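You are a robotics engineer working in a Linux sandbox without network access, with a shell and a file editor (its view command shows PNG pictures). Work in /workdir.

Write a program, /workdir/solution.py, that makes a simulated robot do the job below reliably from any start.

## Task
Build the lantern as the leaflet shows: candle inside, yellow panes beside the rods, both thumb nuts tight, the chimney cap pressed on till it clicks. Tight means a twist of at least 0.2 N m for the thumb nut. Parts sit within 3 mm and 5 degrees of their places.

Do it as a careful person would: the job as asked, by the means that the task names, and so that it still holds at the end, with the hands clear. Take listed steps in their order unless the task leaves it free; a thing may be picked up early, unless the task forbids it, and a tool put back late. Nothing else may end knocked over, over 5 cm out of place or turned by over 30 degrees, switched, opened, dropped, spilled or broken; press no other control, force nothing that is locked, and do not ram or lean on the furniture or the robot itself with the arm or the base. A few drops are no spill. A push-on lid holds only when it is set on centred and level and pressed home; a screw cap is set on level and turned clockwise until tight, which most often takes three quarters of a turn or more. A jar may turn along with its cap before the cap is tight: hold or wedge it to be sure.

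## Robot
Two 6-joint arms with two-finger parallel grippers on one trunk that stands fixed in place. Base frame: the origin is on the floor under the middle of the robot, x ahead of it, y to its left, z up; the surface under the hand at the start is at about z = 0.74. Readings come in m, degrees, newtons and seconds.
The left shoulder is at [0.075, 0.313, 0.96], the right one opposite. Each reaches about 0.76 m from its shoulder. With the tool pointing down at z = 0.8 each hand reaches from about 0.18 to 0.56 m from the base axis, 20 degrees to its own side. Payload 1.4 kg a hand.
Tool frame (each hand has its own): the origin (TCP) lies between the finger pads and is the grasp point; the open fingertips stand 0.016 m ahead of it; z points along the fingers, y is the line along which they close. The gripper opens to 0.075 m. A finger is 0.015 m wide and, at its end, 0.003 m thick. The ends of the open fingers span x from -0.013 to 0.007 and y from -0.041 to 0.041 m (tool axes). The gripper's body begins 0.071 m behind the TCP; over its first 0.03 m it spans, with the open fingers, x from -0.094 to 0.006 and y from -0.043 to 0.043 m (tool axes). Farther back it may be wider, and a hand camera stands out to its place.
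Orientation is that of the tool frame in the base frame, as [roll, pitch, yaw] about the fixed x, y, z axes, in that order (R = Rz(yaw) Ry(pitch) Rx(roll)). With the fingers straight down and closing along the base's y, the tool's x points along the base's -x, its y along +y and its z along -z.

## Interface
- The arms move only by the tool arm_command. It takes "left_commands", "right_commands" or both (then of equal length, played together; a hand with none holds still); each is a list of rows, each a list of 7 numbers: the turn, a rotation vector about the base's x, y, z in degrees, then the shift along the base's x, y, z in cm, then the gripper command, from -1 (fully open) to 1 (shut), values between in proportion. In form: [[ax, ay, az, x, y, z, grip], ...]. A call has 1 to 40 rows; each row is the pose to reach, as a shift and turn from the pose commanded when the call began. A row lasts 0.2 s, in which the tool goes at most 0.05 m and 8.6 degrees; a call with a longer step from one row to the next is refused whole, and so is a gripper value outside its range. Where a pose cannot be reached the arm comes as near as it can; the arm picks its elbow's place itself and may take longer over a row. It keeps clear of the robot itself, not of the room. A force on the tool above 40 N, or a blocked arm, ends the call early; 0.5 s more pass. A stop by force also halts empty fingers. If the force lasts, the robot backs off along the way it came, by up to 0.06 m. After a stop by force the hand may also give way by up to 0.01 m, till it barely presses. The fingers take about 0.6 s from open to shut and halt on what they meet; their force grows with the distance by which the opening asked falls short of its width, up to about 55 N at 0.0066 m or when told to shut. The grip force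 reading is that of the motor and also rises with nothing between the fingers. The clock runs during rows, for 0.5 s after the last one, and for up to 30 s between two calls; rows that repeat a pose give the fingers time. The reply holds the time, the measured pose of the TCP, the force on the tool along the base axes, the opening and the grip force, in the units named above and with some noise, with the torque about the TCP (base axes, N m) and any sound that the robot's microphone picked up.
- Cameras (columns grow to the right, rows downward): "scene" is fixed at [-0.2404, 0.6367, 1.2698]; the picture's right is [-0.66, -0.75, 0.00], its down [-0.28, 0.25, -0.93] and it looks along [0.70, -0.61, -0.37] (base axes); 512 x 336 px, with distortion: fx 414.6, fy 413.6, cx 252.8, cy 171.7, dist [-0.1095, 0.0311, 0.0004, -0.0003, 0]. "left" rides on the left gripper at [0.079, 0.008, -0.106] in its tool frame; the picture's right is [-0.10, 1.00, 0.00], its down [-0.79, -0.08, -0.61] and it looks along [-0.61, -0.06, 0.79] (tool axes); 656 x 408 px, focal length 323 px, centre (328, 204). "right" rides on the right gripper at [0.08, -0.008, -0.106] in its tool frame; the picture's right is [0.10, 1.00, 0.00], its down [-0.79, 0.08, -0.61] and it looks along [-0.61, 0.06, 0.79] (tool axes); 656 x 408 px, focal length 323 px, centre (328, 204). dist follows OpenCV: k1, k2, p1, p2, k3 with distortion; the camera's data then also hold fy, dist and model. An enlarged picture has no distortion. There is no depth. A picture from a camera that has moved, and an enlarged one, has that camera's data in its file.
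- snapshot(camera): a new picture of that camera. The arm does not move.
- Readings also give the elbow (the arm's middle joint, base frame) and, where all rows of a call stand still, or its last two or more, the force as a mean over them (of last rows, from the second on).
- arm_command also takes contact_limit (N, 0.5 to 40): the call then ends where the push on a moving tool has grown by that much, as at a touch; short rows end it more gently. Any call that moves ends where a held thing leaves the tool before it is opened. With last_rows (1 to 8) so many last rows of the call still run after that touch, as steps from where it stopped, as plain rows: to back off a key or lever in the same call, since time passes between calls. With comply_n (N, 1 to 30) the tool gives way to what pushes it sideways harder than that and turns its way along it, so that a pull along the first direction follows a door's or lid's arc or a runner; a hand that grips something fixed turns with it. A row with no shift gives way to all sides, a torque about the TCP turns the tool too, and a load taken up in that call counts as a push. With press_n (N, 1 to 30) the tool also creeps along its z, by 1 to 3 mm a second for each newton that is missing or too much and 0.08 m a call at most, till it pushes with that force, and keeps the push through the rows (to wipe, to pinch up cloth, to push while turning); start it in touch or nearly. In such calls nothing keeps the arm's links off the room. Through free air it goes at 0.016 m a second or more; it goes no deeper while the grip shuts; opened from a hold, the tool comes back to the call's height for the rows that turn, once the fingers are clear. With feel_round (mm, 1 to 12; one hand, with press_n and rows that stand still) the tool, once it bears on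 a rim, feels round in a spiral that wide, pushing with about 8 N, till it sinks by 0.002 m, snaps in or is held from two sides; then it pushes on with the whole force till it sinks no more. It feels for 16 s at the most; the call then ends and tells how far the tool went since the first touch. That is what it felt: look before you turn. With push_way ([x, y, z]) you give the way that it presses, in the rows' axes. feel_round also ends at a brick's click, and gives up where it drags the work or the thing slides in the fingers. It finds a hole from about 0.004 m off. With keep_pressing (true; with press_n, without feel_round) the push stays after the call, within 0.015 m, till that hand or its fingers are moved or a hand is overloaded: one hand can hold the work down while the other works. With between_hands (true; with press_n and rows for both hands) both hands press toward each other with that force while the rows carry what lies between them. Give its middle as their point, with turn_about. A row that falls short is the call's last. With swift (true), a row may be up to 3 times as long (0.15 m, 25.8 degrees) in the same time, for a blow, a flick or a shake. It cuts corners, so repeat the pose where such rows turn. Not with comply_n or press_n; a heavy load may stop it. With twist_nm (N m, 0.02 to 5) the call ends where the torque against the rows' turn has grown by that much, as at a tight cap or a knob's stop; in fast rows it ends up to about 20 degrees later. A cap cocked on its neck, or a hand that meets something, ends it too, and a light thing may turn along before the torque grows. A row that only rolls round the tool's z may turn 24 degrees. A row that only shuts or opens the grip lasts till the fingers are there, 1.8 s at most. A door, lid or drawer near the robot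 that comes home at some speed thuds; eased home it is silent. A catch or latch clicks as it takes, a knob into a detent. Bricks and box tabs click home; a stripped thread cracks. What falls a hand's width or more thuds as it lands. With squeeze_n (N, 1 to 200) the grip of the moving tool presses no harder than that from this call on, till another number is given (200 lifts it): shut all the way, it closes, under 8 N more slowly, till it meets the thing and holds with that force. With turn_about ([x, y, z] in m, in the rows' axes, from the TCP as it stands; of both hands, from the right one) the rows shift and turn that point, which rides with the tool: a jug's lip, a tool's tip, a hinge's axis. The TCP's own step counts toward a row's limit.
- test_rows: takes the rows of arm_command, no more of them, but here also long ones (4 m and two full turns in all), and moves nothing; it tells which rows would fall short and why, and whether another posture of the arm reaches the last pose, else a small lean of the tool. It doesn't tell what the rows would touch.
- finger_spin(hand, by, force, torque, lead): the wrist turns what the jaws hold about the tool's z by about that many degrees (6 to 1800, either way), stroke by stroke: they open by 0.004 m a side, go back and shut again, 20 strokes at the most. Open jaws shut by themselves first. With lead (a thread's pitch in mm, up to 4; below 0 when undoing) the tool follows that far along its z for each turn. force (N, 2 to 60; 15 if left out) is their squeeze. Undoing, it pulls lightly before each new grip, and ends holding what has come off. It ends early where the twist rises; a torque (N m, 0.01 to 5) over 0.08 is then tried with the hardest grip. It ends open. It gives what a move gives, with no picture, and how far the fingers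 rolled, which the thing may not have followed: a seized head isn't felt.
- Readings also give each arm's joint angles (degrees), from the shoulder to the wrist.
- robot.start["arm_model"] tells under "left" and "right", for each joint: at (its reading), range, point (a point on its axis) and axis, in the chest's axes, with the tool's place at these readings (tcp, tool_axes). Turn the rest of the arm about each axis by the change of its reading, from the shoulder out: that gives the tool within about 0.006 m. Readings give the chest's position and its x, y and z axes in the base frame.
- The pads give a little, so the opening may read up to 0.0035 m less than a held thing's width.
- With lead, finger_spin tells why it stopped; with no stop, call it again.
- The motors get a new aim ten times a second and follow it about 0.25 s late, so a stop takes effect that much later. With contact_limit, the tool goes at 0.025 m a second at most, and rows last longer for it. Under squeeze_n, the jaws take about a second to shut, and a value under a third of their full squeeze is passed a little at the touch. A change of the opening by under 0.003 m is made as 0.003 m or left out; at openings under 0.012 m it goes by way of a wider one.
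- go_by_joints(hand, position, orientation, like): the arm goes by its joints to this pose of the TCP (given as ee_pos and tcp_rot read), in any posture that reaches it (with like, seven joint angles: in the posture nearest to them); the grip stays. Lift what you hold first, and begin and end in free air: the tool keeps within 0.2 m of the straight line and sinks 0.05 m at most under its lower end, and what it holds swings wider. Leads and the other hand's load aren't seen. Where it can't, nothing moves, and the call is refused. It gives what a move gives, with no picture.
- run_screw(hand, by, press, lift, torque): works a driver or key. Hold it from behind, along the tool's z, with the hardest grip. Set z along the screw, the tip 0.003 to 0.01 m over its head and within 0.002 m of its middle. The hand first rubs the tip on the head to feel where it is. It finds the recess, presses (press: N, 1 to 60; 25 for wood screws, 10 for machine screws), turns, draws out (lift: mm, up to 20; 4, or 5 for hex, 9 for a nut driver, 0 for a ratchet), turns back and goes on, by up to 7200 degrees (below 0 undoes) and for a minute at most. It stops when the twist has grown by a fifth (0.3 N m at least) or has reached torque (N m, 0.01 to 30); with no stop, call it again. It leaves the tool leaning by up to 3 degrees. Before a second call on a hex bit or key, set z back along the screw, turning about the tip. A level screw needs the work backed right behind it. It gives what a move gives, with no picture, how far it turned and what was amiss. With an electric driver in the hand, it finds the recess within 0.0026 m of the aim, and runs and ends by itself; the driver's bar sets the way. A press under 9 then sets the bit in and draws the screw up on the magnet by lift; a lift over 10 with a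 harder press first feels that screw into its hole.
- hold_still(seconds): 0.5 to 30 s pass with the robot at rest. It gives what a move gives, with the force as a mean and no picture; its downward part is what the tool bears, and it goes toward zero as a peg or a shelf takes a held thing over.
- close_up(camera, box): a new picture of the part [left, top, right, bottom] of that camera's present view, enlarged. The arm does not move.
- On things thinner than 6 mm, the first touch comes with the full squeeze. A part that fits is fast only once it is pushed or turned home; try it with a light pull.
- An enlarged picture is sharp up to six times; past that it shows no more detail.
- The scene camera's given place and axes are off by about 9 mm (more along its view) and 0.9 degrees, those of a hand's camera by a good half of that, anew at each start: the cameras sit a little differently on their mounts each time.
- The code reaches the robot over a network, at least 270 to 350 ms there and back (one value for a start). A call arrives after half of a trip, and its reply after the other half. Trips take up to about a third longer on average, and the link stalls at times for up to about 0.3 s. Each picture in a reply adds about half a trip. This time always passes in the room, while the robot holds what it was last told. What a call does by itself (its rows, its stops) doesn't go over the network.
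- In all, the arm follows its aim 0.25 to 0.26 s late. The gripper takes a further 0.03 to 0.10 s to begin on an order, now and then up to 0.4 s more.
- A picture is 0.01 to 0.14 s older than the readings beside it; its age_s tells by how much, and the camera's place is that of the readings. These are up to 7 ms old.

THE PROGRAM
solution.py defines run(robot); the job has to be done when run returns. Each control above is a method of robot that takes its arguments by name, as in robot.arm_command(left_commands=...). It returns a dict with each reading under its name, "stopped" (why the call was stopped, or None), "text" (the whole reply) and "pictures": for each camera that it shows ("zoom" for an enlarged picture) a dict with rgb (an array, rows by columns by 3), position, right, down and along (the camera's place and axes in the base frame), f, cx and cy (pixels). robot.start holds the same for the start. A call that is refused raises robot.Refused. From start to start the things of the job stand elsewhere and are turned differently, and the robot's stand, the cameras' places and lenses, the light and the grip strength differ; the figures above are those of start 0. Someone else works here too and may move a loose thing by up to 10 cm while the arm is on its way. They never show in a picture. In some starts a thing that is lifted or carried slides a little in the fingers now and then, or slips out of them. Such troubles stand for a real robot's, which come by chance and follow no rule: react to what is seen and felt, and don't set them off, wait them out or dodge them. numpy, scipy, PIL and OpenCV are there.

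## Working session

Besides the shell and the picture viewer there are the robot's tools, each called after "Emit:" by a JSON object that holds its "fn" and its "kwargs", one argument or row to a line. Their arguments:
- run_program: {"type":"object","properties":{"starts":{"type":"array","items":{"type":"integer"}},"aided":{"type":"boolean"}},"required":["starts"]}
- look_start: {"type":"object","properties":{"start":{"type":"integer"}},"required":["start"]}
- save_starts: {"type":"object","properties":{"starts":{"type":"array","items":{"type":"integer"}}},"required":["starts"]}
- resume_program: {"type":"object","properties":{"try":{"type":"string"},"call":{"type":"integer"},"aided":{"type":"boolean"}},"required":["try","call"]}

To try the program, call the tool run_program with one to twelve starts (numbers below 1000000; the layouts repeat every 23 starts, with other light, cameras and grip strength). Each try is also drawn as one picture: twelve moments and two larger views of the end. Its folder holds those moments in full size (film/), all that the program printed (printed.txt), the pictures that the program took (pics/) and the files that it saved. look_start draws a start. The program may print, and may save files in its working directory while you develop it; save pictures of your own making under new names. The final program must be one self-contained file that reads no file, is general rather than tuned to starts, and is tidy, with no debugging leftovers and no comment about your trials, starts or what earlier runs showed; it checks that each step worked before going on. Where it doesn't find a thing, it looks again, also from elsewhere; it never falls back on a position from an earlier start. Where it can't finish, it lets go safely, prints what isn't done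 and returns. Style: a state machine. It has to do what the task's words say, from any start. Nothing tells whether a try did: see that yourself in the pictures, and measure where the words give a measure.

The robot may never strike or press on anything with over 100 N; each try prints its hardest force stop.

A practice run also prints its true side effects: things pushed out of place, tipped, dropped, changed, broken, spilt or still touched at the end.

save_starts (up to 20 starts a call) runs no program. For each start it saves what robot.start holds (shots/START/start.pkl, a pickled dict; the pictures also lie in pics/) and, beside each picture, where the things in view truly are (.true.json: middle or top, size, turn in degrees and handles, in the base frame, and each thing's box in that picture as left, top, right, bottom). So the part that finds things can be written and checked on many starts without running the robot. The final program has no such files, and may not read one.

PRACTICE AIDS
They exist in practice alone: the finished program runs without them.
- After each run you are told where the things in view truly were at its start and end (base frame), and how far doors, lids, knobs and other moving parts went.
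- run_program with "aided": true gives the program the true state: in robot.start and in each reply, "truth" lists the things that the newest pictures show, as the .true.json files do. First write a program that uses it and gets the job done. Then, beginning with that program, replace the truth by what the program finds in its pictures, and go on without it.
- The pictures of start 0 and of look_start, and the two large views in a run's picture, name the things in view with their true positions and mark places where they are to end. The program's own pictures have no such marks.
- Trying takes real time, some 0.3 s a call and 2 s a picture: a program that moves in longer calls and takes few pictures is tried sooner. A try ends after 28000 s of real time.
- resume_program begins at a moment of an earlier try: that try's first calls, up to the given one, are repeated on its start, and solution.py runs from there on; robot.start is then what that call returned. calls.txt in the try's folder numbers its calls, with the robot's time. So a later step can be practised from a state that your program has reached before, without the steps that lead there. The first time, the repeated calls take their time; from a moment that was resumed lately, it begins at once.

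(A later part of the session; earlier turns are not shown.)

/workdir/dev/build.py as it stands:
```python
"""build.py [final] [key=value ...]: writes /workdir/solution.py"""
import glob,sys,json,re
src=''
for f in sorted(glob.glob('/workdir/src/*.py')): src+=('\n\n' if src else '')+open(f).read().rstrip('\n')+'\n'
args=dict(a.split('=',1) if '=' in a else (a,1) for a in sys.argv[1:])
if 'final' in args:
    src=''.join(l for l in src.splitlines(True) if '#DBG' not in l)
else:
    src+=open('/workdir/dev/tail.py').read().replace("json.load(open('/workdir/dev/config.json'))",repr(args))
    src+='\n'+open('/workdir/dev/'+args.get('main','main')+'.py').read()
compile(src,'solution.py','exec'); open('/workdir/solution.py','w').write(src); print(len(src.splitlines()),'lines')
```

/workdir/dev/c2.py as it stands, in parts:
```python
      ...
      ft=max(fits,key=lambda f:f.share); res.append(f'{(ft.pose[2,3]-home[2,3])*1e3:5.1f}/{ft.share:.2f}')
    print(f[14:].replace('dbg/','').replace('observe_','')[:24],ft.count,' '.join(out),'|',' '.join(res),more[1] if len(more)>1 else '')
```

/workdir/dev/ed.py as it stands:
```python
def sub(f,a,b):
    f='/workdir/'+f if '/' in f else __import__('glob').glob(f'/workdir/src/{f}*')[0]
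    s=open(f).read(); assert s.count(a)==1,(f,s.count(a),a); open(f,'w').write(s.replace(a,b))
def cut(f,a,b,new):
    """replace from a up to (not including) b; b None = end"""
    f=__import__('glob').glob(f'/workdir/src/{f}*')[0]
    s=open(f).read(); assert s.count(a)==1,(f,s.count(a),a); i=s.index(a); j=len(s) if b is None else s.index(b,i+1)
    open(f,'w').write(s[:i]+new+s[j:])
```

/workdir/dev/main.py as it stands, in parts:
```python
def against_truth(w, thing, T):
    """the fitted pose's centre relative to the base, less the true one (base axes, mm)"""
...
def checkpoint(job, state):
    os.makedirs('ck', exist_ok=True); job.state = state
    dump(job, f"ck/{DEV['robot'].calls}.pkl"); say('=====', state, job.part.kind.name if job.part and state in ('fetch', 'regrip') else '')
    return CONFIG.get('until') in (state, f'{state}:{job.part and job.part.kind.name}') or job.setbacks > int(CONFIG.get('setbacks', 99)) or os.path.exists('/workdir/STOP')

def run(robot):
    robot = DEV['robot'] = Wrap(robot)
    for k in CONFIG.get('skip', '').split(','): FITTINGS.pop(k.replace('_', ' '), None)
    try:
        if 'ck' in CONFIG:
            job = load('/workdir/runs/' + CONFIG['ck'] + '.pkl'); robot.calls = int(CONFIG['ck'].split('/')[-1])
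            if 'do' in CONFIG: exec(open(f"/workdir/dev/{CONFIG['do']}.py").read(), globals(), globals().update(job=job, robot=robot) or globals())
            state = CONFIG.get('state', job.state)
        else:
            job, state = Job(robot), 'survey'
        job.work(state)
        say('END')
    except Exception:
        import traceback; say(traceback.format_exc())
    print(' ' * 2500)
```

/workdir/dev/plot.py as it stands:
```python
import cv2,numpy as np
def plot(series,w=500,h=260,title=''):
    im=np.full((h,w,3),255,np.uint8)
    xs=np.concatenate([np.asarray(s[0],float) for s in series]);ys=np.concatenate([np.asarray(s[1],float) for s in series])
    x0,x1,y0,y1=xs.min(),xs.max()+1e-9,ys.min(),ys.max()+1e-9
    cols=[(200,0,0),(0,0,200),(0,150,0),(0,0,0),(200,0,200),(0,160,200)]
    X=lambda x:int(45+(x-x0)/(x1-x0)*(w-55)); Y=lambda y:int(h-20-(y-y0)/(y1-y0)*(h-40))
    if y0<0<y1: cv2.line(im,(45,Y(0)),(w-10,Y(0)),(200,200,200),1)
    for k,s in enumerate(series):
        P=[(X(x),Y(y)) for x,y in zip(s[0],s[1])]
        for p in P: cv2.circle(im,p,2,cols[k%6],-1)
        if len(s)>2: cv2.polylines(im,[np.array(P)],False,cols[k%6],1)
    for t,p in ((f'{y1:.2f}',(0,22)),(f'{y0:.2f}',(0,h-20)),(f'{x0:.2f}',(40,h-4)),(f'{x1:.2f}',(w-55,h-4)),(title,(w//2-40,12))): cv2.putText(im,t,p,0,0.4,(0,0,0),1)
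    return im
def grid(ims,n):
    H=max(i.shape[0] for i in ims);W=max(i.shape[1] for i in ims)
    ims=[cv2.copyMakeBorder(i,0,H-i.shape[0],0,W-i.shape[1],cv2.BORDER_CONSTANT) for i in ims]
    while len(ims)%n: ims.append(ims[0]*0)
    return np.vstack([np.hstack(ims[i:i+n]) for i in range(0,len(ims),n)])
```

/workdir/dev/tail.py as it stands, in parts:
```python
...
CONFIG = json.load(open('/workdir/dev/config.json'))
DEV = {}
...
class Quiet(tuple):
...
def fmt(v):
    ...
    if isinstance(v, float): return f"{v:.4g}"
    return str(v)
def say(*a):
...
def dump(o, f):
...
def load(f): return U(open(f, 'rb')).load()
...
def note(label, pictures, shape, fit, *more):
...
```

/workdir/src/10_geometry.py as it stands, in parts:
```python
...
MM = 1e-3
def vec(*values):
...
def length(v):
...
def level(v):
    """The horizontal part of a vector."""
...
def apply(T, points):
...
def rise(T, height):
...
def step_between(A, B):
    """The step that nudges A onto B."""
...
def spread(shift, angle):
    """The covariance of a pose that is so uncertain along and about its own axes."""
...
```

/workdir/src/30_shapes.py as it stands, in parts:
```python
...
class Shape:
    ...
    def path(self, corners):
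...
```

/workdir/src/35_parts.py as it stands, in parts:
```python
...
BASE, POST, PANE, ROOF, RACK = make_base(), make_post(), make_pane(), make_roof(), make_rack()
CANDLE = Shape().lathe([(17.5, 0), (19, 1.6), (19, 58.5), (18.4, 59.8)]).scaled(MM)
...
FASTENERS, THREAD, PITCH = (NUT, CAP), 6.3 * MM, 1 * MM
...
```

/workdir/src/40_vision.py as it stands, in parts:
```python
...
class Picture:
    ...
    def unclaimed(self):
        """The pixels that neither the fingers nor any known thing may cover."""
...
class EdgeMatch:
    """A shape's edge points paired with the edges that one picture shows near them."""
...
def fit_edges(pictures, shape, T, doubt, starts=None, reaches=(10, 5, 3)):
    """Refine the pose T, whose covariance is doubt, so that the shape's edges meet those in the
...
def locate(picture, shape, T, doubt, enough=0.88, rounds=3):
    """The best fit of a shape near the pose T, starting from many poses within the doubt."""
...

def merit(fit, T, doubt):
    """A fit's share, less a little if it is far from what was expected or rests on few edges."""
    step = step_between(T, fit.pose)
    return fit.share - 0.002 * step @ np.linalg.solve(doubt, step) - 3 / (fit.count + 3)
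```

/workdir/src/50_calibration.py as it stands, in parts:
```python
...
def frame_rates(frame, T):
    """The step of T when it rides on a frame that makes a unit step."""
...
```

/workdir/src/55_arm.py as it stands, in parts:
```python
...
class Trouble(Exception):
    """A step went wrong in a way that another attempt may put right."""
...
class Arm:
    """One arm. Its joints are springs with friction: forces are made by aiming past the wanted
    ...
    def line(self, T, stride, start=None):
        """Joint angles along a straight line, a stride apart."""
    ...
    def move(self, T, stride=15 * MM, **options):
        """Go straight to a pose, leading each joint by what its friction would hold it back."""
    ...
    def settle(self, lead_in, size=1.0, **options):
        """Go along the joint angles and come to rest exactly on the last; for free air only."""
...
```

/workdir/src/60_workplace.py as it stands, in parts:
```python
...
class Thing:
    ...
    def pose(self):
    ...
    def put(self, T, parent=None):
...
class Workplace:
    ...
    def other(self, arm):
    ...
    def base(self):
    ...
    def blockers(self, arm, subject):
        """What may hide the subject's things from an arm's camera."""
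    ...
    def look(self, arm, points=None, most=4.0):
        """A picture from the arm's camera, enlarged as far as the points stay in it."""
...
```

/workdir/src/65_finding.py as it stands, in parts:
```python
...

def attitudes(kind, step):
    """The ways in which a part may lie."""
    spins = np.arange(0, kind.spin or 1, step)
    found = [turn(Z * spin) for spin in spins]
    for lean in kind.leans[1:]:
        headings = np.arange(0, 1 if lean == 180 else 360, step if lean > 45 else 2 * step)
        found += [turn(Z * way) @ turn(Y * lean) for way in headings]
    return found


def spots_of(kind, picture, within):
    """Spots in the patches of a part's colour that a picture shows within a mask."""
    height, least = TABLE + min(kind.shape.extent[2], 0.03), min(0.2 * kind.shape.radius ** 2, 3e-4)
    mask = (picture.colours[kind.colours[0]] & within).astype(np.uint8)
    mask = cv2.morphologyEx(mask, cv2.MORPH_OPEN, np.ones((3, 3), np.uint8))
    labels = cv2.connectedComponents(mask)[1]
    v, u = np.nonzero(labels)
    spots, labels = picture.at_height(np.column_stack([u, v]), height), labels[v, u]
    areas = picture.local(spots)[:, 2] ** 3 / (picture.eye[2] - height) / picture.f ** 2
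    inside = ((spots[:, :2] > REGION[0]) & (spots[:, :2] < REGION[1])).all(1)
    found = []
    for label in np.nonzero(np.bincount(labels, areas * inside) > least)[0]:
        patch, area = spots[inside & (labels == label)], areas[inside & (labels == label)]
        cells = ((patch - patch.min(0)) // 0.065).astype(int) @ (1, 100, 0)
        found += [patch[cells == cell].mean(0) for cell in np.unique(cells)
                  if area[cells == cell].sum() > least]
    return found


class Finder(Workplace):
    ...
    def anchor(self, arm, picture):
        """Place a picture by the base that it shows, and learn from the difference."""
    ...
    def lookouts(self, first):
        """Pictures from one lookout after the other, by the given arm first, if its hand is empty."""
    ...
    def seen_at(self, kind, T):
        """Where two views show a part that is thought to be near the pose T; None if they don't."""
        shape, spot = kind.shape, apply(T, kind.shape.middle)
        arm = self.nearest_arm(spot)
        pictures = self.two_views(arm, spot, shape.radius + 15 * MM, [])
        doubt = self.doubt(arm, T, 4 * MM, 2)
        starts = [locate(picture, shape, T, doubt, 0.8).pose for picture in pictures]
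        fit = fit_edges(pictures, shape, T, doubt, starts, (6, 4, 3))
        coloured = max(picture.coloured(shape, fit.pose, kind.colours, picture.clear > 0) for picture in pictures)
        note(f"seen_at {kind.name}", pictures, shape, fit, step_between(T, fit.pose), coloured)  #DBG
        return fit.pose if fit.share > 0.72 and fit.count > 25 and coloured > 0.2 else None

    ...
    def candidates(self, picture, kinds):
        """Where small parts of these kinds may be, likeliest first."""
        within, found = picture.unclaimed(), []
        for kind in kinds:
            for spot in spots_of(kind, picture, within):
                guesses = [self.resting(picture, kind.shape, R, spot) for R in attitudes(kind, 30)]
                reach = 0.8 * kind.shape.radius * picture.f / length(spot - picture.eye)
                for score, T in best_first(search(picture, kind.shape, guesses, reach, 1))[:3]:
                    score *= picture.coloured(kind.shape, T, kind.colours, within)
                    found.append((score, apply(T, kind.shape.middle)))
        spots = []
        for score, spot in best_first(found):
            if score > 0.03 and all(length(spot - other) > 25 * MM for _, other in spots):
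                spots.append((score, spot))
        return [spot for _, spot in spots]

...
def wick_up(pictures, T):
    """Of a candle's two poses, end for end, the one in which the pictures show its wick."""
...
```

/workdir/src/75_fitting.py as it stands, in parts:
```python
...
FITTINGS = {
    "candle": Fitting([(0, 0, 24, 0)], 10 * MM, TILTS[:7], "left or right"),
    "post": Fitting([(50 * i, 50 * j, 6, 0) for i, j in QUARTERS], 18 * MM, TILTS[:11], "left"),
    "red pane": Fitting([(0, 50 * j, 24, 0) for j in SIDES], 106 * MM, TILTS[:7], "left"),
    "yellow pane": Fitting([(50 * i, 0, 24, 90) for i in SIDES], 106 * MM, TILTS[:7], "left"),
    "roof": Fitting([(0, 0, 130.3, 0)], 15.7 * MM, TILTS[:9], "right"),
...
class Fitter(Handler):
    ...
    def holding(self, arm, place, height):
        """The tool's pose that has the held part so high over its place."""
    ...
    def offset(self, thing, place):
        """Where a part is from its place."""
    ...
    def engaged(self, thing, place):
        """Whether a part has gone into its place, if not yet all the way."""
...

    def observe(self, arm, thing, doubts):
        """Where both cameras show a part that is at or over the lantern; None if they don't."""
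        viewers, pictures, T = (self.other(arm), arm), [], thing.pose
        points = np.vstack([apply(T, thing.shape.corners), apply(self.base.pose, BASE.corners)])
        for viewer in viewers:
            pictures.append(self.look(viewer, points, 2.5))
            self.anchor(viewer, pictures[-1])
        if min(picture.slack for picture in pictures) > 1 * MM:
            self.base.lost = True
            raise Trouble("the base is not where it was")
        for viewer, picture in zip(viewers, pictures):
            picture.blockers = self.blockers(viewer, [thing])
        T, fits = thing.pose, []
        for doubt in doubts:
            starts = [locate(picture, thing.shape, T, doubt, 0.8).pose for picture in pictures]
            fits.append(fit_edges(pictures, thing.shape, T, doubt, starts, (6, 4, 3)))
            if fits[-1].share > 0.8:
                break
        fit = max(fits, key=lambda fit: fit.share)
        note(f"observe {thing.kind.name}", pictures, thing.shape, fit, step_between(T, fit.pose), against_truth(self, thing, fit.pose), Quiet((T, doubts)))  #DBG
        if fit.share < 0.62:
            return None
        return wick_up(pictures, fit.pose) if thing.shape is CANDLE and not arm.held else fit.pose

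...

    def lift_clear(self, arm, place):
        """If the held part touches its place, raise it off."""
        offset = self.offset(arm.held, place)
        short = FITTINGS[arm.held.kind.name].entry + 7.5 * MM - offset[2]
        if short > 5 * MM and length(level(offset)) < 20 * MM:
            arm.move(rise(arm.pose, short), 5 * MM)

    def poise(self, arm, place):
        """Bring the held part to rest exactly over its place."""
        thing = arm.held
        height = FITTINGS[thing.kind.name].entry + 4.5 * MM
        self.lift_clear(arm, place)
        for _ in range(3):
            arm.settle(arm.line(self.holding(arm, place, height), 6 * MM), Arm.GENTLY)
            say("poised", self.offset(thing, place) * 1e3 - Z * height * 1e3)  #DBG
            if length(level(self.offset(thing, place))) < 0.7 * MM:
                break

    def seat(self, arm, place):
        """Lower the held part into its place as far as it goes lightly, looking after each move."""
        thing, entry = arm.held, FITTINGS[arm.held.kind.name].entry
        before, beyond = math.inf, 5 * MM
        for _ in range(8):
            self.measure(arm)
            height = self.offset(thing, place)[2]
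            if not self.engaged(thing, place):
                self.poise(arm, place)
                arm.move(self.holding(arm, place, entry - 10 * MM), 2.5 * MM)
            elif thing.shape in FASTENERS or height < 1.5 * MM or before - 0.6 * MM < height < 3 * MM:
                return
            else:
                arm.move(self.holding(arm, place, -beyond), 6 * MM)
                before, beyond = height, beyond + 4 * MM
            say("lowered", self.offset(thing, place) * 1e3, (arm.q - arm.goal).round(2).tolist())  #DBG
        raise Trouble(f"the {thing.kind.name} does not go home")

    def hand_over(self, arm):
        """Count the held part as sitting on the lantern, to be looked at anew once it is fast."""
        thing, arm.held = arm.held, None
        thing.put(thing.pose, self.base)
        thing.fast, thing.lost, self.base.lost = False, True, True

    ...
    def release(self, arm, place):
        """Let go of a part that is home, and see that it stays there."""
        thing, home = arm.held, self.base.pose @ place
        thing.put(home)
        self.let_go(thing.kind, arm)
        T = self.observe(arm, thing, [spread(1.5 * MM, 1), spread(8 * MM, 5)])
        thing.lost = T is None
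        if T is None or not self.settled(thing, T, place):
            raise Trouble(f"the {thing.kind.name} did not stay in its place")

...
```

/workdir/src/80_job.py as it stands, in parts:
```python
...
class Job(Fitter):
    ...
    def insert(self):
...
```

```bash
cd /workdir && awk '$1>=60 && $1<=262' runs/030_start12/trace.txt | grep -v 'anchor\|at grasp\|shut' | cut -c1-200
```

```text
70 t184 slide [[438.4  24.2 740. ] yaw -77.1 lean 0.0] 6.963 [-2.11  2.53  1.95 -0.02 -1.39 -0.6 ] [-4.81 -3.37  3.78 -0.13 -1.63  0.19] [0.0127, 0.0127]
71 t186 slide [[397.7  22.1 740. ] yaw -77.2 lean 0.0] 7.089 [ 0.48 -1.78  3.02  0.64 -0.69 -0.84] [-1.32 -1.84  4.64 -0.19 -1.09  0.71] [0.0127, 0.0127]
72 t188 slide [[363.3  18.6 740. ] yaw -77.3 lean 0.0] 7.226 [ 1.47 -1.55  3.35  0.65 -0.78 -0.47] [-0.44 -2.27  6.36 -0.03 -0.83  0.6 ] [0.0127, 0.0127]
73 t190 slide [[335.1  13.7 740. ] yaw -77.3 lean 0.0] 6.97 [ 2.86 -5.87  4.26  1.44 -0.27 -0.35] [ 3.58  0.17  6.13 -0.31 -0.24  0.54] [0.0127, 0.0127]
74 t192 slide [[313.2   7.4 740. ] yaw -77.5 lean 0.0] 6.715 [ 2.66 -6.32  4.25  1.31 -0.17 -0.02] [ 4.21 -1.08  7.14 -0.06 -0.03  0.55] [0.0127, 0.0127]
75 t194 slide [[297.5  -0.4 740. ] yaw -77.6 lean 0.0] 6.369 [ 2.52 -6.87  3.59  1.69  0.23  0.28] [ 5.56 -0.81  7.07  0.04  0.3   0.6 ] [0.0127, 0.0127]
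76 t195 slide [[288.1  -9.5 740. ] yaw -77.8 lean 0.0] 5.883 [ 2.03 -9.23  2.97  2.31  0.43  0.28] [ 7.67 -0.56  5.65  0.13  0.88  0.35] [0.0127, 0.0127]
77 t197 slide [[285. -20. 740.] yaw -78.0 lean 0.0] 5.746 [ 1.95 -2.05  2.07  0.6   0.03  0.98] [ 6.53 -3.22  5.83  0.79  0.68  0.6 ] [0.0127, 0.0127]
83 t208 ===== choose 
83 t208 ===== regrip candle
85 t221 refresh candle share 0.90 n 213 [[ 297.9 -272.   758. ] yaw -74.8 lean 89.0] [ 1.01 -0.98  2.19  0.5  -0.95  0.26]
95 t248 ===== choose 
95 t248 ===== fetch candle
97 t256 refresh candle share 0.89 n 205 [[ 305.6 -263.4  740.5] yaw 75.0 lean 1.4] [ 3.12 -0.14  0.53 -1.11 -0.87 -0.05]
101 t266 ===== insert 
105 t276 observe candle share 0.99 n 79 [[285.4 -18.7 790.9] yaw 104.1 lean 0.7] [ 0.3  -0.12 -0.88 -0.09  0.04  0.  ] vs truth [ 0.1 -0.8 -0.2] tilt 1 
106 t281 poised [-0.206   0.1624 -0.069 ]
107 t283 lowered [ 0.6132 -0.2451  0.3364] [-0.03, 0.1, -0.24, 0.23, -0.13, -0.04]
109 t283 observe candle share 0.96 n 44 [[283.5 -19.6 764.1] yaw 104.0 lean 0.2] [ 0.33  0.18 -0.33 -0.03  0.07 -0.  ] vs truth [ 0.5 -0.4  0. ] tilt 1 
109 t283 ===== leave 
114 t289 observe candle share 0.88 n 123 [[283.4 -19.8 764.1] yaw 104.1 lean 0.7] [ 0.46  0.54  0.1  -0.51 -0.5  -0.  ] vs truth [ 0.2  0.1 -0. ] tilt 0 
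114 t289 wick 0.65610915 0.46 [[283.4 -19.8 764.1] yaw 104.1 lean 0.7]
114 t289 ===== choose 
114 t289 ===== fetch post
116 t299 refresh rack share 0.90 n 1168 [[510.5 256.2 740.3] yaw -2.9 lean 0.0] [ 0.97 -0.43  0.26  0.01 -0.04 -0.09]
120 t308 ===== insert 
124 t319 observe post share 0.95 n 590 [[347.3 -56.8 781.1] yaw -75.4 lean 0.2] [-1.36 -0.33 -0.1  -0.31  0.43  0.09] vs truth [0.3 0.1 1.1] tilt 0 
125 t324 poised [ 0.9456  0.3225 -0.8917]
126 t327 poised [ 0.3459 -1.0154 -0.1497]
127 t330 poised [0.1763 0.0849 1.2185]
128 t332 lowered [-0.6585  0.612  18.0042] [0.09, -0.71, -1.07, 1.68, -0.16, -0.07]
130 t332 observe post share 0.96 n 534 [[342.9 -56.4 764.9] yaw -76.2 lean 0.2] [ 0.13 -0.65  0.53  0.04 -0.01 -0.11] vs truth [-0.1 -0.5  0.9] tilt 0 
132 t338 poised [ 0.5481 -0.1422  0.887 ]
133 t340 lowered [-0.6823  0.0429  6.5154] [-0.04, 0.01, 0.32, -0.28, -0.05, 0.0]
135 t340 observe post share 0.95 n 446 [[344.7 -56.1 752.1] yaw -76.0 lean 0.2] [-0.03  0.7  -0.49 -0.06 -0.08  0.09] vs truth [ 0.8 -0.3  1.1] tilt 0 
136 t343 lowered [-0.3995 -0.0149  0.3308] [0.02, -0.51, -0.35, 0.71, -0.06, 0.08]
138 t343 observe post share 0.95 n 410 [[344.7 -56.4 746.7] yaw -75.8 lean 0.2] [-0.13  0.31  0.31  0.03  0.01  0.12] vs truth [ 0.6 -0.6  0.7] tilt 0 
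138 t343 ===== leave 
143 t350 observe post share 0.97 n 608 [[344.6 -56.2 746.5] yaw -76.1 lean 0.2] [ 0.04  0.04  0.51 -0.06 -0.23 -0.07] vs truth [ 0.6 -0.3  0.5] tilt 0 
143 t350 ===== choose 
143 t350 ===== fetch post
145 t357 refresh rack share 0.92 n 976 [[510.4 255.7 740.2] yaw -3.0 lean 0.1] [-0.16 -0.43 -0.07  0.02  0.14 -0.1 ]
149 t366 ===== insert 
153 t379 observe post share 0.97 n 616 [[246.6 -83.6 783.6] yaw -75.5 lean 1.0] [-0.07 -0.29  0.01 -0.24 -0.09  0.13] vs truth [-0.2  0.1  0.6] tilt 1 
154 t384 poised [ 0.6796 -2.2887  1.3014]
155 t387 poised [ 0.4723 -0.8051  0.0611]
156 t390 poised [ 0.516  -1.5328 -0.1643]
157 t392 lowered [-0.4834  0.0042  8.1299] [-0.11, 0.46, -0.79, 0.69, 0.08, 0.02]
159 t392 observe post share 0.98 n 485 [[247.4 -79.8 754.6] yaw -76.5 lean 0.4] [-0.61 -0.37  0.54  0.02  0.06 -0.42] vs truth [0.3 0.4 0.6] tilt 0 
160 t395 lowered [0.1222 0.7042 0.5179] [-0.09, 0.03, -1.36, 1.68, 0.26, 0.05]
162 t395 observe post share 0.98 n 433 [[247.5 -79.8 746.7] yaw -76.1 lean 0.3] [-0.18 -0.15 -0.01  0.01  0.06 -0.04] vs truth [0.3 0.5 0.7] tilt 0 
162 t395 ===== leave 
167 t402 observe post share 0.97 n 669 [[247.6 -80.  746.5] yaw -76.1 lean 0.1] [-0.38 -0.19  0.52  0.01  0.1  -0.11] vs truth [0.3 0.6 0.5] tilt 0 
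167 t402 ===== choose 
167 t402 ===== fetch post
169 t410 refresh rack share 0.94 n 746 [[510.  256.8 740.3] yaw -2.8 lean 0.3] [-0.42  1.08  0.06  0.02  0.2   0.2 ]
173 t419 ===== insert 
177 t428 observe post share 0.93 n 546 [[323.9  42.8 777.2] yaw -76.1 lean 0.5] [-4.76  0.22 -3.45 -0.21 -0.08 -0.33] vs truth [ 0.1  0.  13.2] tilt 0 
178 t433 poised [ 4.6742 -1.7841  7.9565]
179 t436 poised [ 4.8888 -3.7788  7.554 ]
180 t439 poised [ 5.358  -4.7361  7.1541]
181 t441 lowered [ 18.2154 -42.8618  24.0754] [-0.54, -0.47, -1.58, -4.91, -2.82, 0.52]
183 t441 observe post share 0.96 n 480 [[325.5  37.9 764.9] yaw -76.3 lean 15.6] [-44.91  -4.31  -0.47  -1.42  23.18   0.66] vs truth [ 0.4  0.4 -0.3] tilt 16 
185 t453 poised [ 3.6292 -9.3671 -2.9456]
186 t456 poised [-2.1976  1.4927 -3.3563]
187 t459 poised [-3.7355  4.1975 -3.1654]
188 t461 lowered [  2.1926 -10.2184  17.0544] [0.05, -0.57, -0.68, -0.35, -1.32, 0.6]
190 t461 observe post share 0.97 n 544 [[318.2  51.2 764.2] yaw -75.6 lean 8.4] [-21.72   0.83   1.89   0.41  10.36   0.75] vs truth [ 0.1 -0.1 -0.4] tilt 8 
192 t468 poised [-4.3517  7.6599 -3.6262]
193 t472 poised [-4.1139  2.69   -3.5515]
194 t475 poised [-2.39   1.076 -2.573]
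195 t477 lowered [ 4.3234 -8.3599 18.2247] [0.08, -0.65, -0.91, -0.01, -1.08, 0.26]
197 t477 observe post share 0.97 n 547 [[323.9  40.7 764.1] yaw -76.4 lean 2.5] [-8.54  1.2   0.39  0.36  4.09  0.12] vs truth [ 0.7 -0.4  0. ] tilt 2 
199 t484 poised [-0.741   1.3139 -1.2531]
200 t487 poised [-0.7996  0.3674 -0.2468]
201 t490 poised [-0.6312  1.1867 -1.0154]
202 t492 lowered [ 5.1399 -8.5637 18.0913] [0.19, -0.48, -0.84, -0.44, -1.29, 0.31]
204 t492 observe post share 0.97 n 527 [[323.3  40.4 764.1] yaw -76.6 lean 2.6] [-9.11 -0.    0.29  0.06  4.46  0.12] vs truth [ 0.3 -0.8 -0. ] tilt 3 
206 t499 poised [-0.4521  0.151   0.0133]
207 t501 lowered [-1.0335 -0.634   5.8616] [-0.04, 0.66, -0.23, -0.09, -0.15, 0.17]
209 t501 observe post share 0.98 n 463 [[320.4  41.3 751.7] yaw -76.0 lean 0.6] [-0.56  0.52 -0.07  0.28  0.36  0.  ] vs truth [ 0.5 -0.6 -0.3] tilt 1 
210 t504 lowered [ 0.122  -4.1189 -1.133 ] [-0.32, -0.35, -0.29, -0.05, -0.13, 0.57]
212 t504 observe post share 0.98 n 437 [[320.4  41.4 746.2] yaw -76.0 lean 1.7] [-4.85 -0.24  0.52 -0.15  2.35  0.08] vs truth [-0.2 -0.7  0.2] tilt 2 
212 t504 ===== leave 
217 t512 observe post share 0.94 n 563 [[320.4  41.1 746.2] yaw -75.5 lean 0.0] [-0.1  -0.23  0.25  0.    0.03  0.47] vs truth [ 0.2 -0.5  0.2] tilt 0 
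217 t512 ===== choose 
217 t512 ===== draw_rack 
219 t521 refresh rack share 0.92 n 551 [[510.5 256.2 739.8] yaw -2.8 lean 0.1] [ 0.58 -0.65 -0.46 -0.01 -0.4  -0.09]
223 t530 slide [[482.5 256.8 740.1] yaw -2.8 lean 0.1] 4.768 [ 2.58 -0.01  1.2  -0.06  0.81  0.87] [0.0318]
224 t532 slide [[455.  256.8 740. ] yaw -2.8 lean 0.0] 4.507 [ 2.88 -0.62  0.76 -0.04  0.9   0.88] [0.0318]
228 t536 refresh rack share 0.92 n 546 [[454.9 255.9 739.7] yaw -3.8 lean 0.2] [ 2.85 -0.33 -0.29 -0.01 -0.2  -1.02]
228 t536 ===== choose 
228 t536 ===== fetch post
230 t544 refresh rack share 0.97 n 498 [[455.4 257.3 739.8] yaw -3.8 lean 0.3] [ 0.35  1.4   0.07  0.04  0.49 -0.01]
234 t553 ===== insert 
240 t581 observe post share 0.96 n 503 [[224.6  13.9 781.8] yaw -75.9 lean 0.8] [-0.53  0.38  1.08  0.05 -0.17 -0.16] vs truth [ 0.2  0.  -0.2] tilt 1 
241 t586 poised [ 1.1309 -1.7845  0.4265]
242 t590 poised [ 0.1604 -0.024   0.1659]
243 t592 lowered [0.2526 0.0974 7.6306] [-0.12, 0.26, -0.25, 0.17, 0.19, 0.0]
245 t592 observe post share 0.95 n 386 [[223.2  17.2 752.6] yaw -76.5 lean 0.3] [-0.39 -0.33 -0.75 -0.06  0.04 -0.31] vs truth [0.2 0.3 0.6] tilt 0 
246 t595 lowered [0.3618 0.949  0.326 ] [-0.08, -0.36, -0.84, 1.42, 0.25, -0.13]
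248 t595 observe post share 0.96 n 350 [[223.   17.7 746.5] yaw -76.3 lean 0.3] [-0.1  -0.4   0.19 -0.02  0.12 -0.09] vs truth [0.  0.6 0.5] tilt 0 
248 t595 ===== leave 
253 t601 observe post share 0.96 n 529 [[223.   17.4 746.2] yaw -76.3 lean 0.1] [-0.42 -0.27  0.18 -0.04  0.11 -0.29] vs truth [ 0.1 -0.4  0.2] tilt 0 
253 t601 ===== choose 
253 t601 ===== fetch red pane
256 t615 refresh rack share 0.93 n 217 [[454.3 258.5 739.4] yaw -3.7 lean 0.4] [-1.19  1.18 -0.39  0.03  0.08  0.1 ]
260 t624 ===== insert 
```

```bash
cd /workdir && cat dev/ed.py; cat > dev/c3.py <<'E'
from base import *
def share_at(pictures,shape,T):
    hits=np.concatenate([EdgeMatch(p,shape,T,3).hits(T) for p in pictures]); return hits.sum()/(len(hits)+1)
for f in sorted(glob.glob('/workdir/runs/0[23]*/dbg/*observe*post*')):
    try: label,ps,shape,fit,more,tr=load(f)
    except Exception as e: continue
    if len(more)<2 or 'truth' not in str(more[1]): continue
    t=time.time()
    zs=np.arange(-24,25,1.5); sc=np.array([share_at(ps,shape,fit.pose@pose(Z*z*MM)) for z in zs])
    k=sc.argmax(); far=np.abs(zs-zs[k])>3
    print(f[14:].replace('dbg/','').replace('observe_','')[:22],fit.count,f'{fit.share:.2f} best {zs[k]:5.1f} {sc[k]:.3f} second {zs[far][sc[far].argmax()]:5.1f} {sc[far].max():.3f} at0 {sc[16]:.3f}',more[1],f'{time.time()-t:.2f}')
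E
cd dev && python3 c3.py
```

```text
def sub(f,a,b):
    f='/workdir/'+f if '/' in f else __import__('glob').glob(f'/workdir/src/{f}*')[0]
    s=open(f).read(); assert s.count(a)==1,(f,s.count(a),a); open(f,'w').write(s.replace(a,b))
def cut(f,a,b,new):
    """replace from a up to (not including) b; b None = end"""
    f=__import__('glob').glob(f'/workdir/src/{f}*')[0]
    s=open(f).read(); assert s.count(a)==1,(f,s.count(a),a); i=s.index(a); j=len(s) if b is None else s.index(b,i+1)
    open(f,'w').write(s[:i]+new+s[j:])
024_start2/107_post.pk 575 0.97 best   0.0 0.969 second   4.5 0.918 at0 0.969 vs truth [ 0.8 -0.1 -0.3] tilt 1 0.40
024_start2/113_post.pk 463 0.96 best   0.0 0.961 second  -6.0 0.942 at0 0.961 vs truth [1.1 0.5 0.7] tilt 0 0.39
024_start2/116_post.pk 420 0.92 best   0.0 0.931 second  -7.5 0.915 at0 0.931 vs truth [0.4 0.5 0.4] tilt 0 0.37
024_start2/121_post.pk 594 0.91 best   0.0 0.921 second  -4.5 0.853 at0 0.921 vs truth [0.3 0.1 0.3] tilt 0 0.37
024_start2/131_post.pk 574 0.96 best   0.0 0.969 second  22.5 0.919 at0 0.969 vs truth [-0.7  0.6 -0.3] tilt 1 0.40
024_start2/136_post.pk 465 0.95 best   0.0 0.961 second  -6.0 0.942 at0 0.961 vs truth [-0.5  0.5  0.1] tilt 0 0.41
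024_start2/139_post.pk 442 0.94 best   0.0 0.942 second  -6.0 0.933 at0 0.942 vs truth [-0.4  0.5  0. ] tilt 0 0.39
024_start2/144_post.pk 634 0.92 best   0.0 0.937 second  -4.5 0.852 at0 0.937 vs truth [-0.5  0.6  0.3] tilt 0 0.40
024_start2/154_post.pk 572 0.98 best   0.0 0.977 second  -6.0 0.913 at0 0.977 vs truth [ 0.3 -0.4 -0. ] tilt 1 0.39
024_start2/159_post.pk 558 0.96 best   0.0 0.966 second  -4.5 0.935 at0 0.966 vs truth [ 0.8 -0.2  0.8] tilt 0 0.39
024_start2/166_post.pk 487 0.98 best   0.0 0.980 second  -7.5 0.952 at0 0.980 vs truth [0.9 1.  1.2] tilt 1 0.38
024_start2/169_post.pk 446 0.97 best   0.0 0.972 second  -6.0 0.940 at0 0.972 vs truth [ 0.7 -0.2  1. ] tilt 1 0.39
024_start2/174_post.pk 621 0.95 best   0.0 0.954 second  -4.5 0.850 at0 0.954 vs truth [0.1 0.  0.3] tilt 0 0.46
024_start2/196_post.pk 567 0.87 best   6.0 0.954 second  24.0 0.927 at0 0.877 vs truth [-0.5 -0.3 -6. ] tilt 2 0.44
024_start2/202_post.pk 432 0.92 best   6.0 0.954 second   0.0 0.927 at0 0.927 vs truth [-0.4 -0.2 -5.5] tilt 0 0.43
024_start2/205_post.pk 358 0.91 best   6.0 0.958 second  -1.5 0.918 at0 0.915 vs truth [-0.6 -0.1 -5.6] tilt 0 0.41
024_start2/210_post.pk 576 0.95 best   0.0 0.952 second  -4.5 0.865 at0 0.952 vs truth [-0.6 -0.1  0.2] tilt 0 0.40
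030_start12/124_post.p 590 0.95 best   0.0 0.963 second  19.5 0.915 at0 0.963 vs truth [0.3 0.1 1.1] tilt 0 0.44
030_start12/130_post.p 534 0.96 best   0.0 0.964 second  -7.5 0.928 at0 0.964 vs truth [-0.1 -0.5  0.9] tilt 0 0.42
030_start12/135_post.p 446 0.95 best   0.0 0.957 second   4.5 0.928 at0 0.957 vs truth [ 0.8 -0.3  1.1] tilt 0 0.38
030_start12/138_post.p 410 0.95 best   0.0 0.962 second   6.0 0.921 at0 0.962 vs truth [ 0.6 -0.6  0.7] tilt 0 0.38
030_start12/143_post.p 608 0.97 best   0.0 0.961 second  -4.5 0.865 at0 0.961 vs truth [ 0.6 -0.3  0.5] tilt 0 0.40
030_start12/153_post.p 616 0.97 best   0.0 0.945 second   4.5 0.882 at0 0.945 vs truth [-0.2  0.1  0.6] tilt 1 0.42
030_start12/159_post.p 485 0.98 best   0.0 0.976 second  -9.0 0.946 at0 0.976 vs truth [0.3 0.4 0.6] tilt 0 0.40
030_start12/162_post.p 433 0.98 best   0.0 0.974 second   4.5 0.936 at0 0.974 vs truth [0.3 0.5 0.7] tilt 0 0.39
030_start12/167_post.p 669 0.97 best   0.0 0.964 second  -4.5 0.877 at0 0.964 vs truth [0.3 0.6 0.5] tilt 0 0.42
030_start12/177_post.p 546 0.93 best -13.5 0.980 second  -9.0 0.956 at0 0.920 vs truth [ 0.1  0.  13.2] tilt 0 0.43
030_start12/183_post.p 480 0.96 best   1.5 0.968 second   9.0 0.951 at0 0.961 vs truth [ 0.4  0.4 -0.3] tilt 16 0.42
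030_start12/190_post.p 544 0.97 best   0.0 0.969 second  -4.5 0.945 at0 0.969 vs truth [ 0.1 -0.1 -0.4] tilt 8 0.45
030_start12/197_post.p 547 0.97 best   0.0 0.971 second  -4.5 0.958 at0 0.971 vs truth [ 0.7 -0.4  0. ] tilt 2 0.46
030_start12/204_post.p 527 0.97 best   0.0 0.972 second  -4.5 0.968 at0 0.972 vs truth [ 0.3 -0.8 -0. ] tilt 3 0.45
030_start12/209_post.p 463 0.98 best   0.0 0.977 second  -9.0 0.963 at0 0.977 vs truth [ 0.5 -0.6 -0.3] tilt 1 0.44
030_start12/212_post.p 437 0.98 best   0.0 0.977 second  -4.5 0.963 at0 0.977 vs truth [-0.2 -0.7  0.2] tilt 2 0.43
030_start12/217_post.p 563 0.94 best   0.0 0.951 second  -6.0 0.851 at0 0.951 vs truth [ 0.2 -0.5  0.2] tilt 0 0.44
030_start12/240_post.p 503 0.96 best   0.0 0.956 second   6.0 0.904 at0 0.956 vs truth [ 0.2  0.  -0.2] tilt 1 0.39
030_start12/245_post.p 386 0.95 best   0.0 0.949 second  -9.0 0.936 at0 0.949 vs truth [0.2 0.3 0.6] tilt 0 0.37
030_start12/248_post.p 350 0.96 best   0.0 0.957 second  -4.5 0.938 at0 0.957 vs truth [0.  0.6 0.5] tilt 0 0.36
030_start12/253_post.p 529 0.96 best   0.0 0.950 second  -4.5 0.903 at0 0.950 vs truth [ 0.1 -0.4  0.2] tilt 0 0.37
```

```bash
cd /workdir && cat > /tmp/e.py <<'E'
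import sys; sys.path.insert(0,'/workdir/dev')
from ed import *
sub('40','''def merit(fit''','''def lengthwise(pictures, shape, T):
    """The pose T of a long shape, slid along its z axis to where its ends fit best too."""
    def share(P):
        hits = np.concatenate([EdgeMatch(picture, shape, P, 3).hits(P) for picture in pictures])
        return hits.sum() / (len(hits) + 1)
    return max((T @ pose(Z * z * MM) for z in np.arange(-24, 25, 1.5)), key=share)


def merit(fit''')
cut('75','    def observe(','    def lift_clear','''    def observe(self, arm, thing, place, doubts):
        """Where both cameras show a part that is at or over its place; None if they don't."""
        viewers, pictures, shape = (self.other(arm), arm), [], thing.shape
        points = np.vstack([apply(thing.pose, shape.corners), apply(self.base.pose, BASE.corners)])
        for viewer in viewers:
            pictures.append(self.look(viewer, points, 2.5))
            self.anchor(viewer, pictures[-1])
        if min(picture.slack for picture in pictures) > 1 * MM:
            self.base.lost = True
            raise Trouble("the base is not where it was")
        for viewer, picture in zip(viewers, pictures):
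            picture.blockers = self.blockers(viewer, [thing])
        T, height, fits = thing.pose, self.offset(thing, place)[2], []
        if shape is PANE and self.engaged(thing, place) and height < 15 * MM:
            T, doubts = rise(self.base.pose @ place, height), IN_GROOVES
        for doubt in doubts:
            starts = [locate(picture, shape, T, doubt, 0.8).pose for picture in pictures]
            fits.append(fit_edges(pictures, shape, T, doubt, starts, (6, 4, 3)))
            if fits[-1].share > 0.8:
                break
        fit = max(fits, key=lambda fit: fit.share)
        if shape is POST:
            fit = fit_edges(pictures, shape, lengthwise(pictures, shape, fit.pose), doubts[0], reaches=(3, 3))
        note(f"observe {thing.kind.name}", pictures, shape, fit, step_between(T, fit.pose), against_truth(self, thing, fit.pose), Quiet((T, doubts)))  #DBG
        if fit.share < 0.62:
            return None
        return wick_up(pictures, fit.pose) if shape is CANDLE and not arm.held else fit.pose

    def measure(self, arm, place):
        """Find how the held part truly lies in the fingers, between which it may have slid."""
        thing = arm.held
        rates = frame_rates(arm.pose, thing.pose)
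        sliding = rates @ spread(vec(2, 0, 2) * MM, vec(0, 2, 0)) @ rates.T
        T = self.observe(arm, thing, place, [spread(1.5 * MM, 1) + sliding * much for much in (1, 16)])
        if T is None:
            raise Trouble(f"the {thing.kind.name} is not seen in the fingers")
        thing.put(T, arm)

''')
cut('75','    def poise(','    def hand_over','''    def poise(self, arm, place):
        """Bring the held part to rest exactly over its place; tells if nothing hindered that."""
        height = FITTINGS[arm.held.kind.name].entry + 4.5 * MM
        self.lift_clear(arm, place)
        for _ in range(3):
            arm.settle(arm.line(self.holding(arm, place, height), 6 * MM), Arm.GENTLY)
            miss = length(level(self.offset(arm.held, place)))
            say("poised", self.offset(arm.held, place) * 1e3 - Z * height * 1e3)  #DBG
            if miss < 0.7 * MM:
                break
        return miss < 3 * MM

    def seat(self, arm, place):
        """Lower the held part into its place till it is seen there, or felt to stop right there."""
        thing, entry = arm.held, FITTINGS[arm.held.kind.name].entry
        before, beyond = math.inf, 5 * MM
        for _ in range(8):
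            self.measure(arm, place)
            height = self.offset(thing, place)[2]
            if not self.engaged(thing, place):
                if self.poise(arm, place):
                    arm.move(self.holding(arm, place, entry - 10 * MM), 2.5 * MM)
            elif thing.shape in FASTENERS or height < 1.5 * MM or before - 0.6 * MM < height < 3 * MM:
                return
            else:
                arm.move(self.holding(arm, place, -beyond), 6 * MM)
                before, beyond = height, beyond + 4 * MM
                say("pushed", self.offset(thing, place) * 1e3, (arm.q - arm.goal).round(2).tolist())  #DBG
                if abs(self.offset(thing, place)[2]) < 1.2 * MM:
                    return
            say("lowered", self.offset(thing, place) * 1e3, (arm.q - arm.goal).round(2).tolist())  #DBG
        raise Trouble(f"the {thing.kind.name} does not go home")

''')
sub('75','T = self.observe(arm, thing, [spread(1.5 * MM, 1), spread(8 * MM, 5)])','T = self.observe(arm, thing, place, [spread(1.5 * MM, 1), spread(8 * MM, 5)])')
sub('65','''

def attitudes(''','''# How a pane may stand where grooves hide and guide its sides: about home, or at any height.
IN_GROOVES = [spread(vec(0.7, 0.5, z) * MM, vec(0.2, 0.5, 0.2)) for z in (2, 8)]


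def attitudes(''')
sub('65','''        doubt = self.doubt(arm, T, 4 * MM, 2)
''','''        doubt = self.doubt(arm, T, 0, 0) + (IN_GROOVES[0] if shape is PANE else spread(4 * MM, 2))
''')
sub('65','''        within, found = picture.unclaimed(), []
        for kind in kinds:
''','''        found = []
        for kind in kinds:
            within = picture.clear > 0 if kind.shape is CANDLE else picture.unclaimed()
''')
sub('65','''        return [spot for _, spot in spots]''','''        say("candidates", [kind.name for kind in kinds], [(round(float(s), 2), (p * 1e3).round().tolist()) for s, p in spots[:5]]) if kinds and "robot" in DEV else 0  #DBG
        return [spot for _, spot in spots]''')
sub('dev/main.py','''    return CONFIG.get('until')''','''    if 'lookouts' in CONFIG and state == 'choose':
        say('things', *(f"{t.kind.name} {fmt(t.pose)}" for t in job.things if t.parent is None))
        for k, (arm, picture) in enumerate(job.lookouts(job.right)): dump((picture, DEV['robot'].truth), f'dbg/lookout{k}.pkl')
        return True
    return CONFIG.get('until')''')
E
python3 /tmp/e.py && python3 dev/build.py lookouts setbacks=0
```

```text
2411 lines
```

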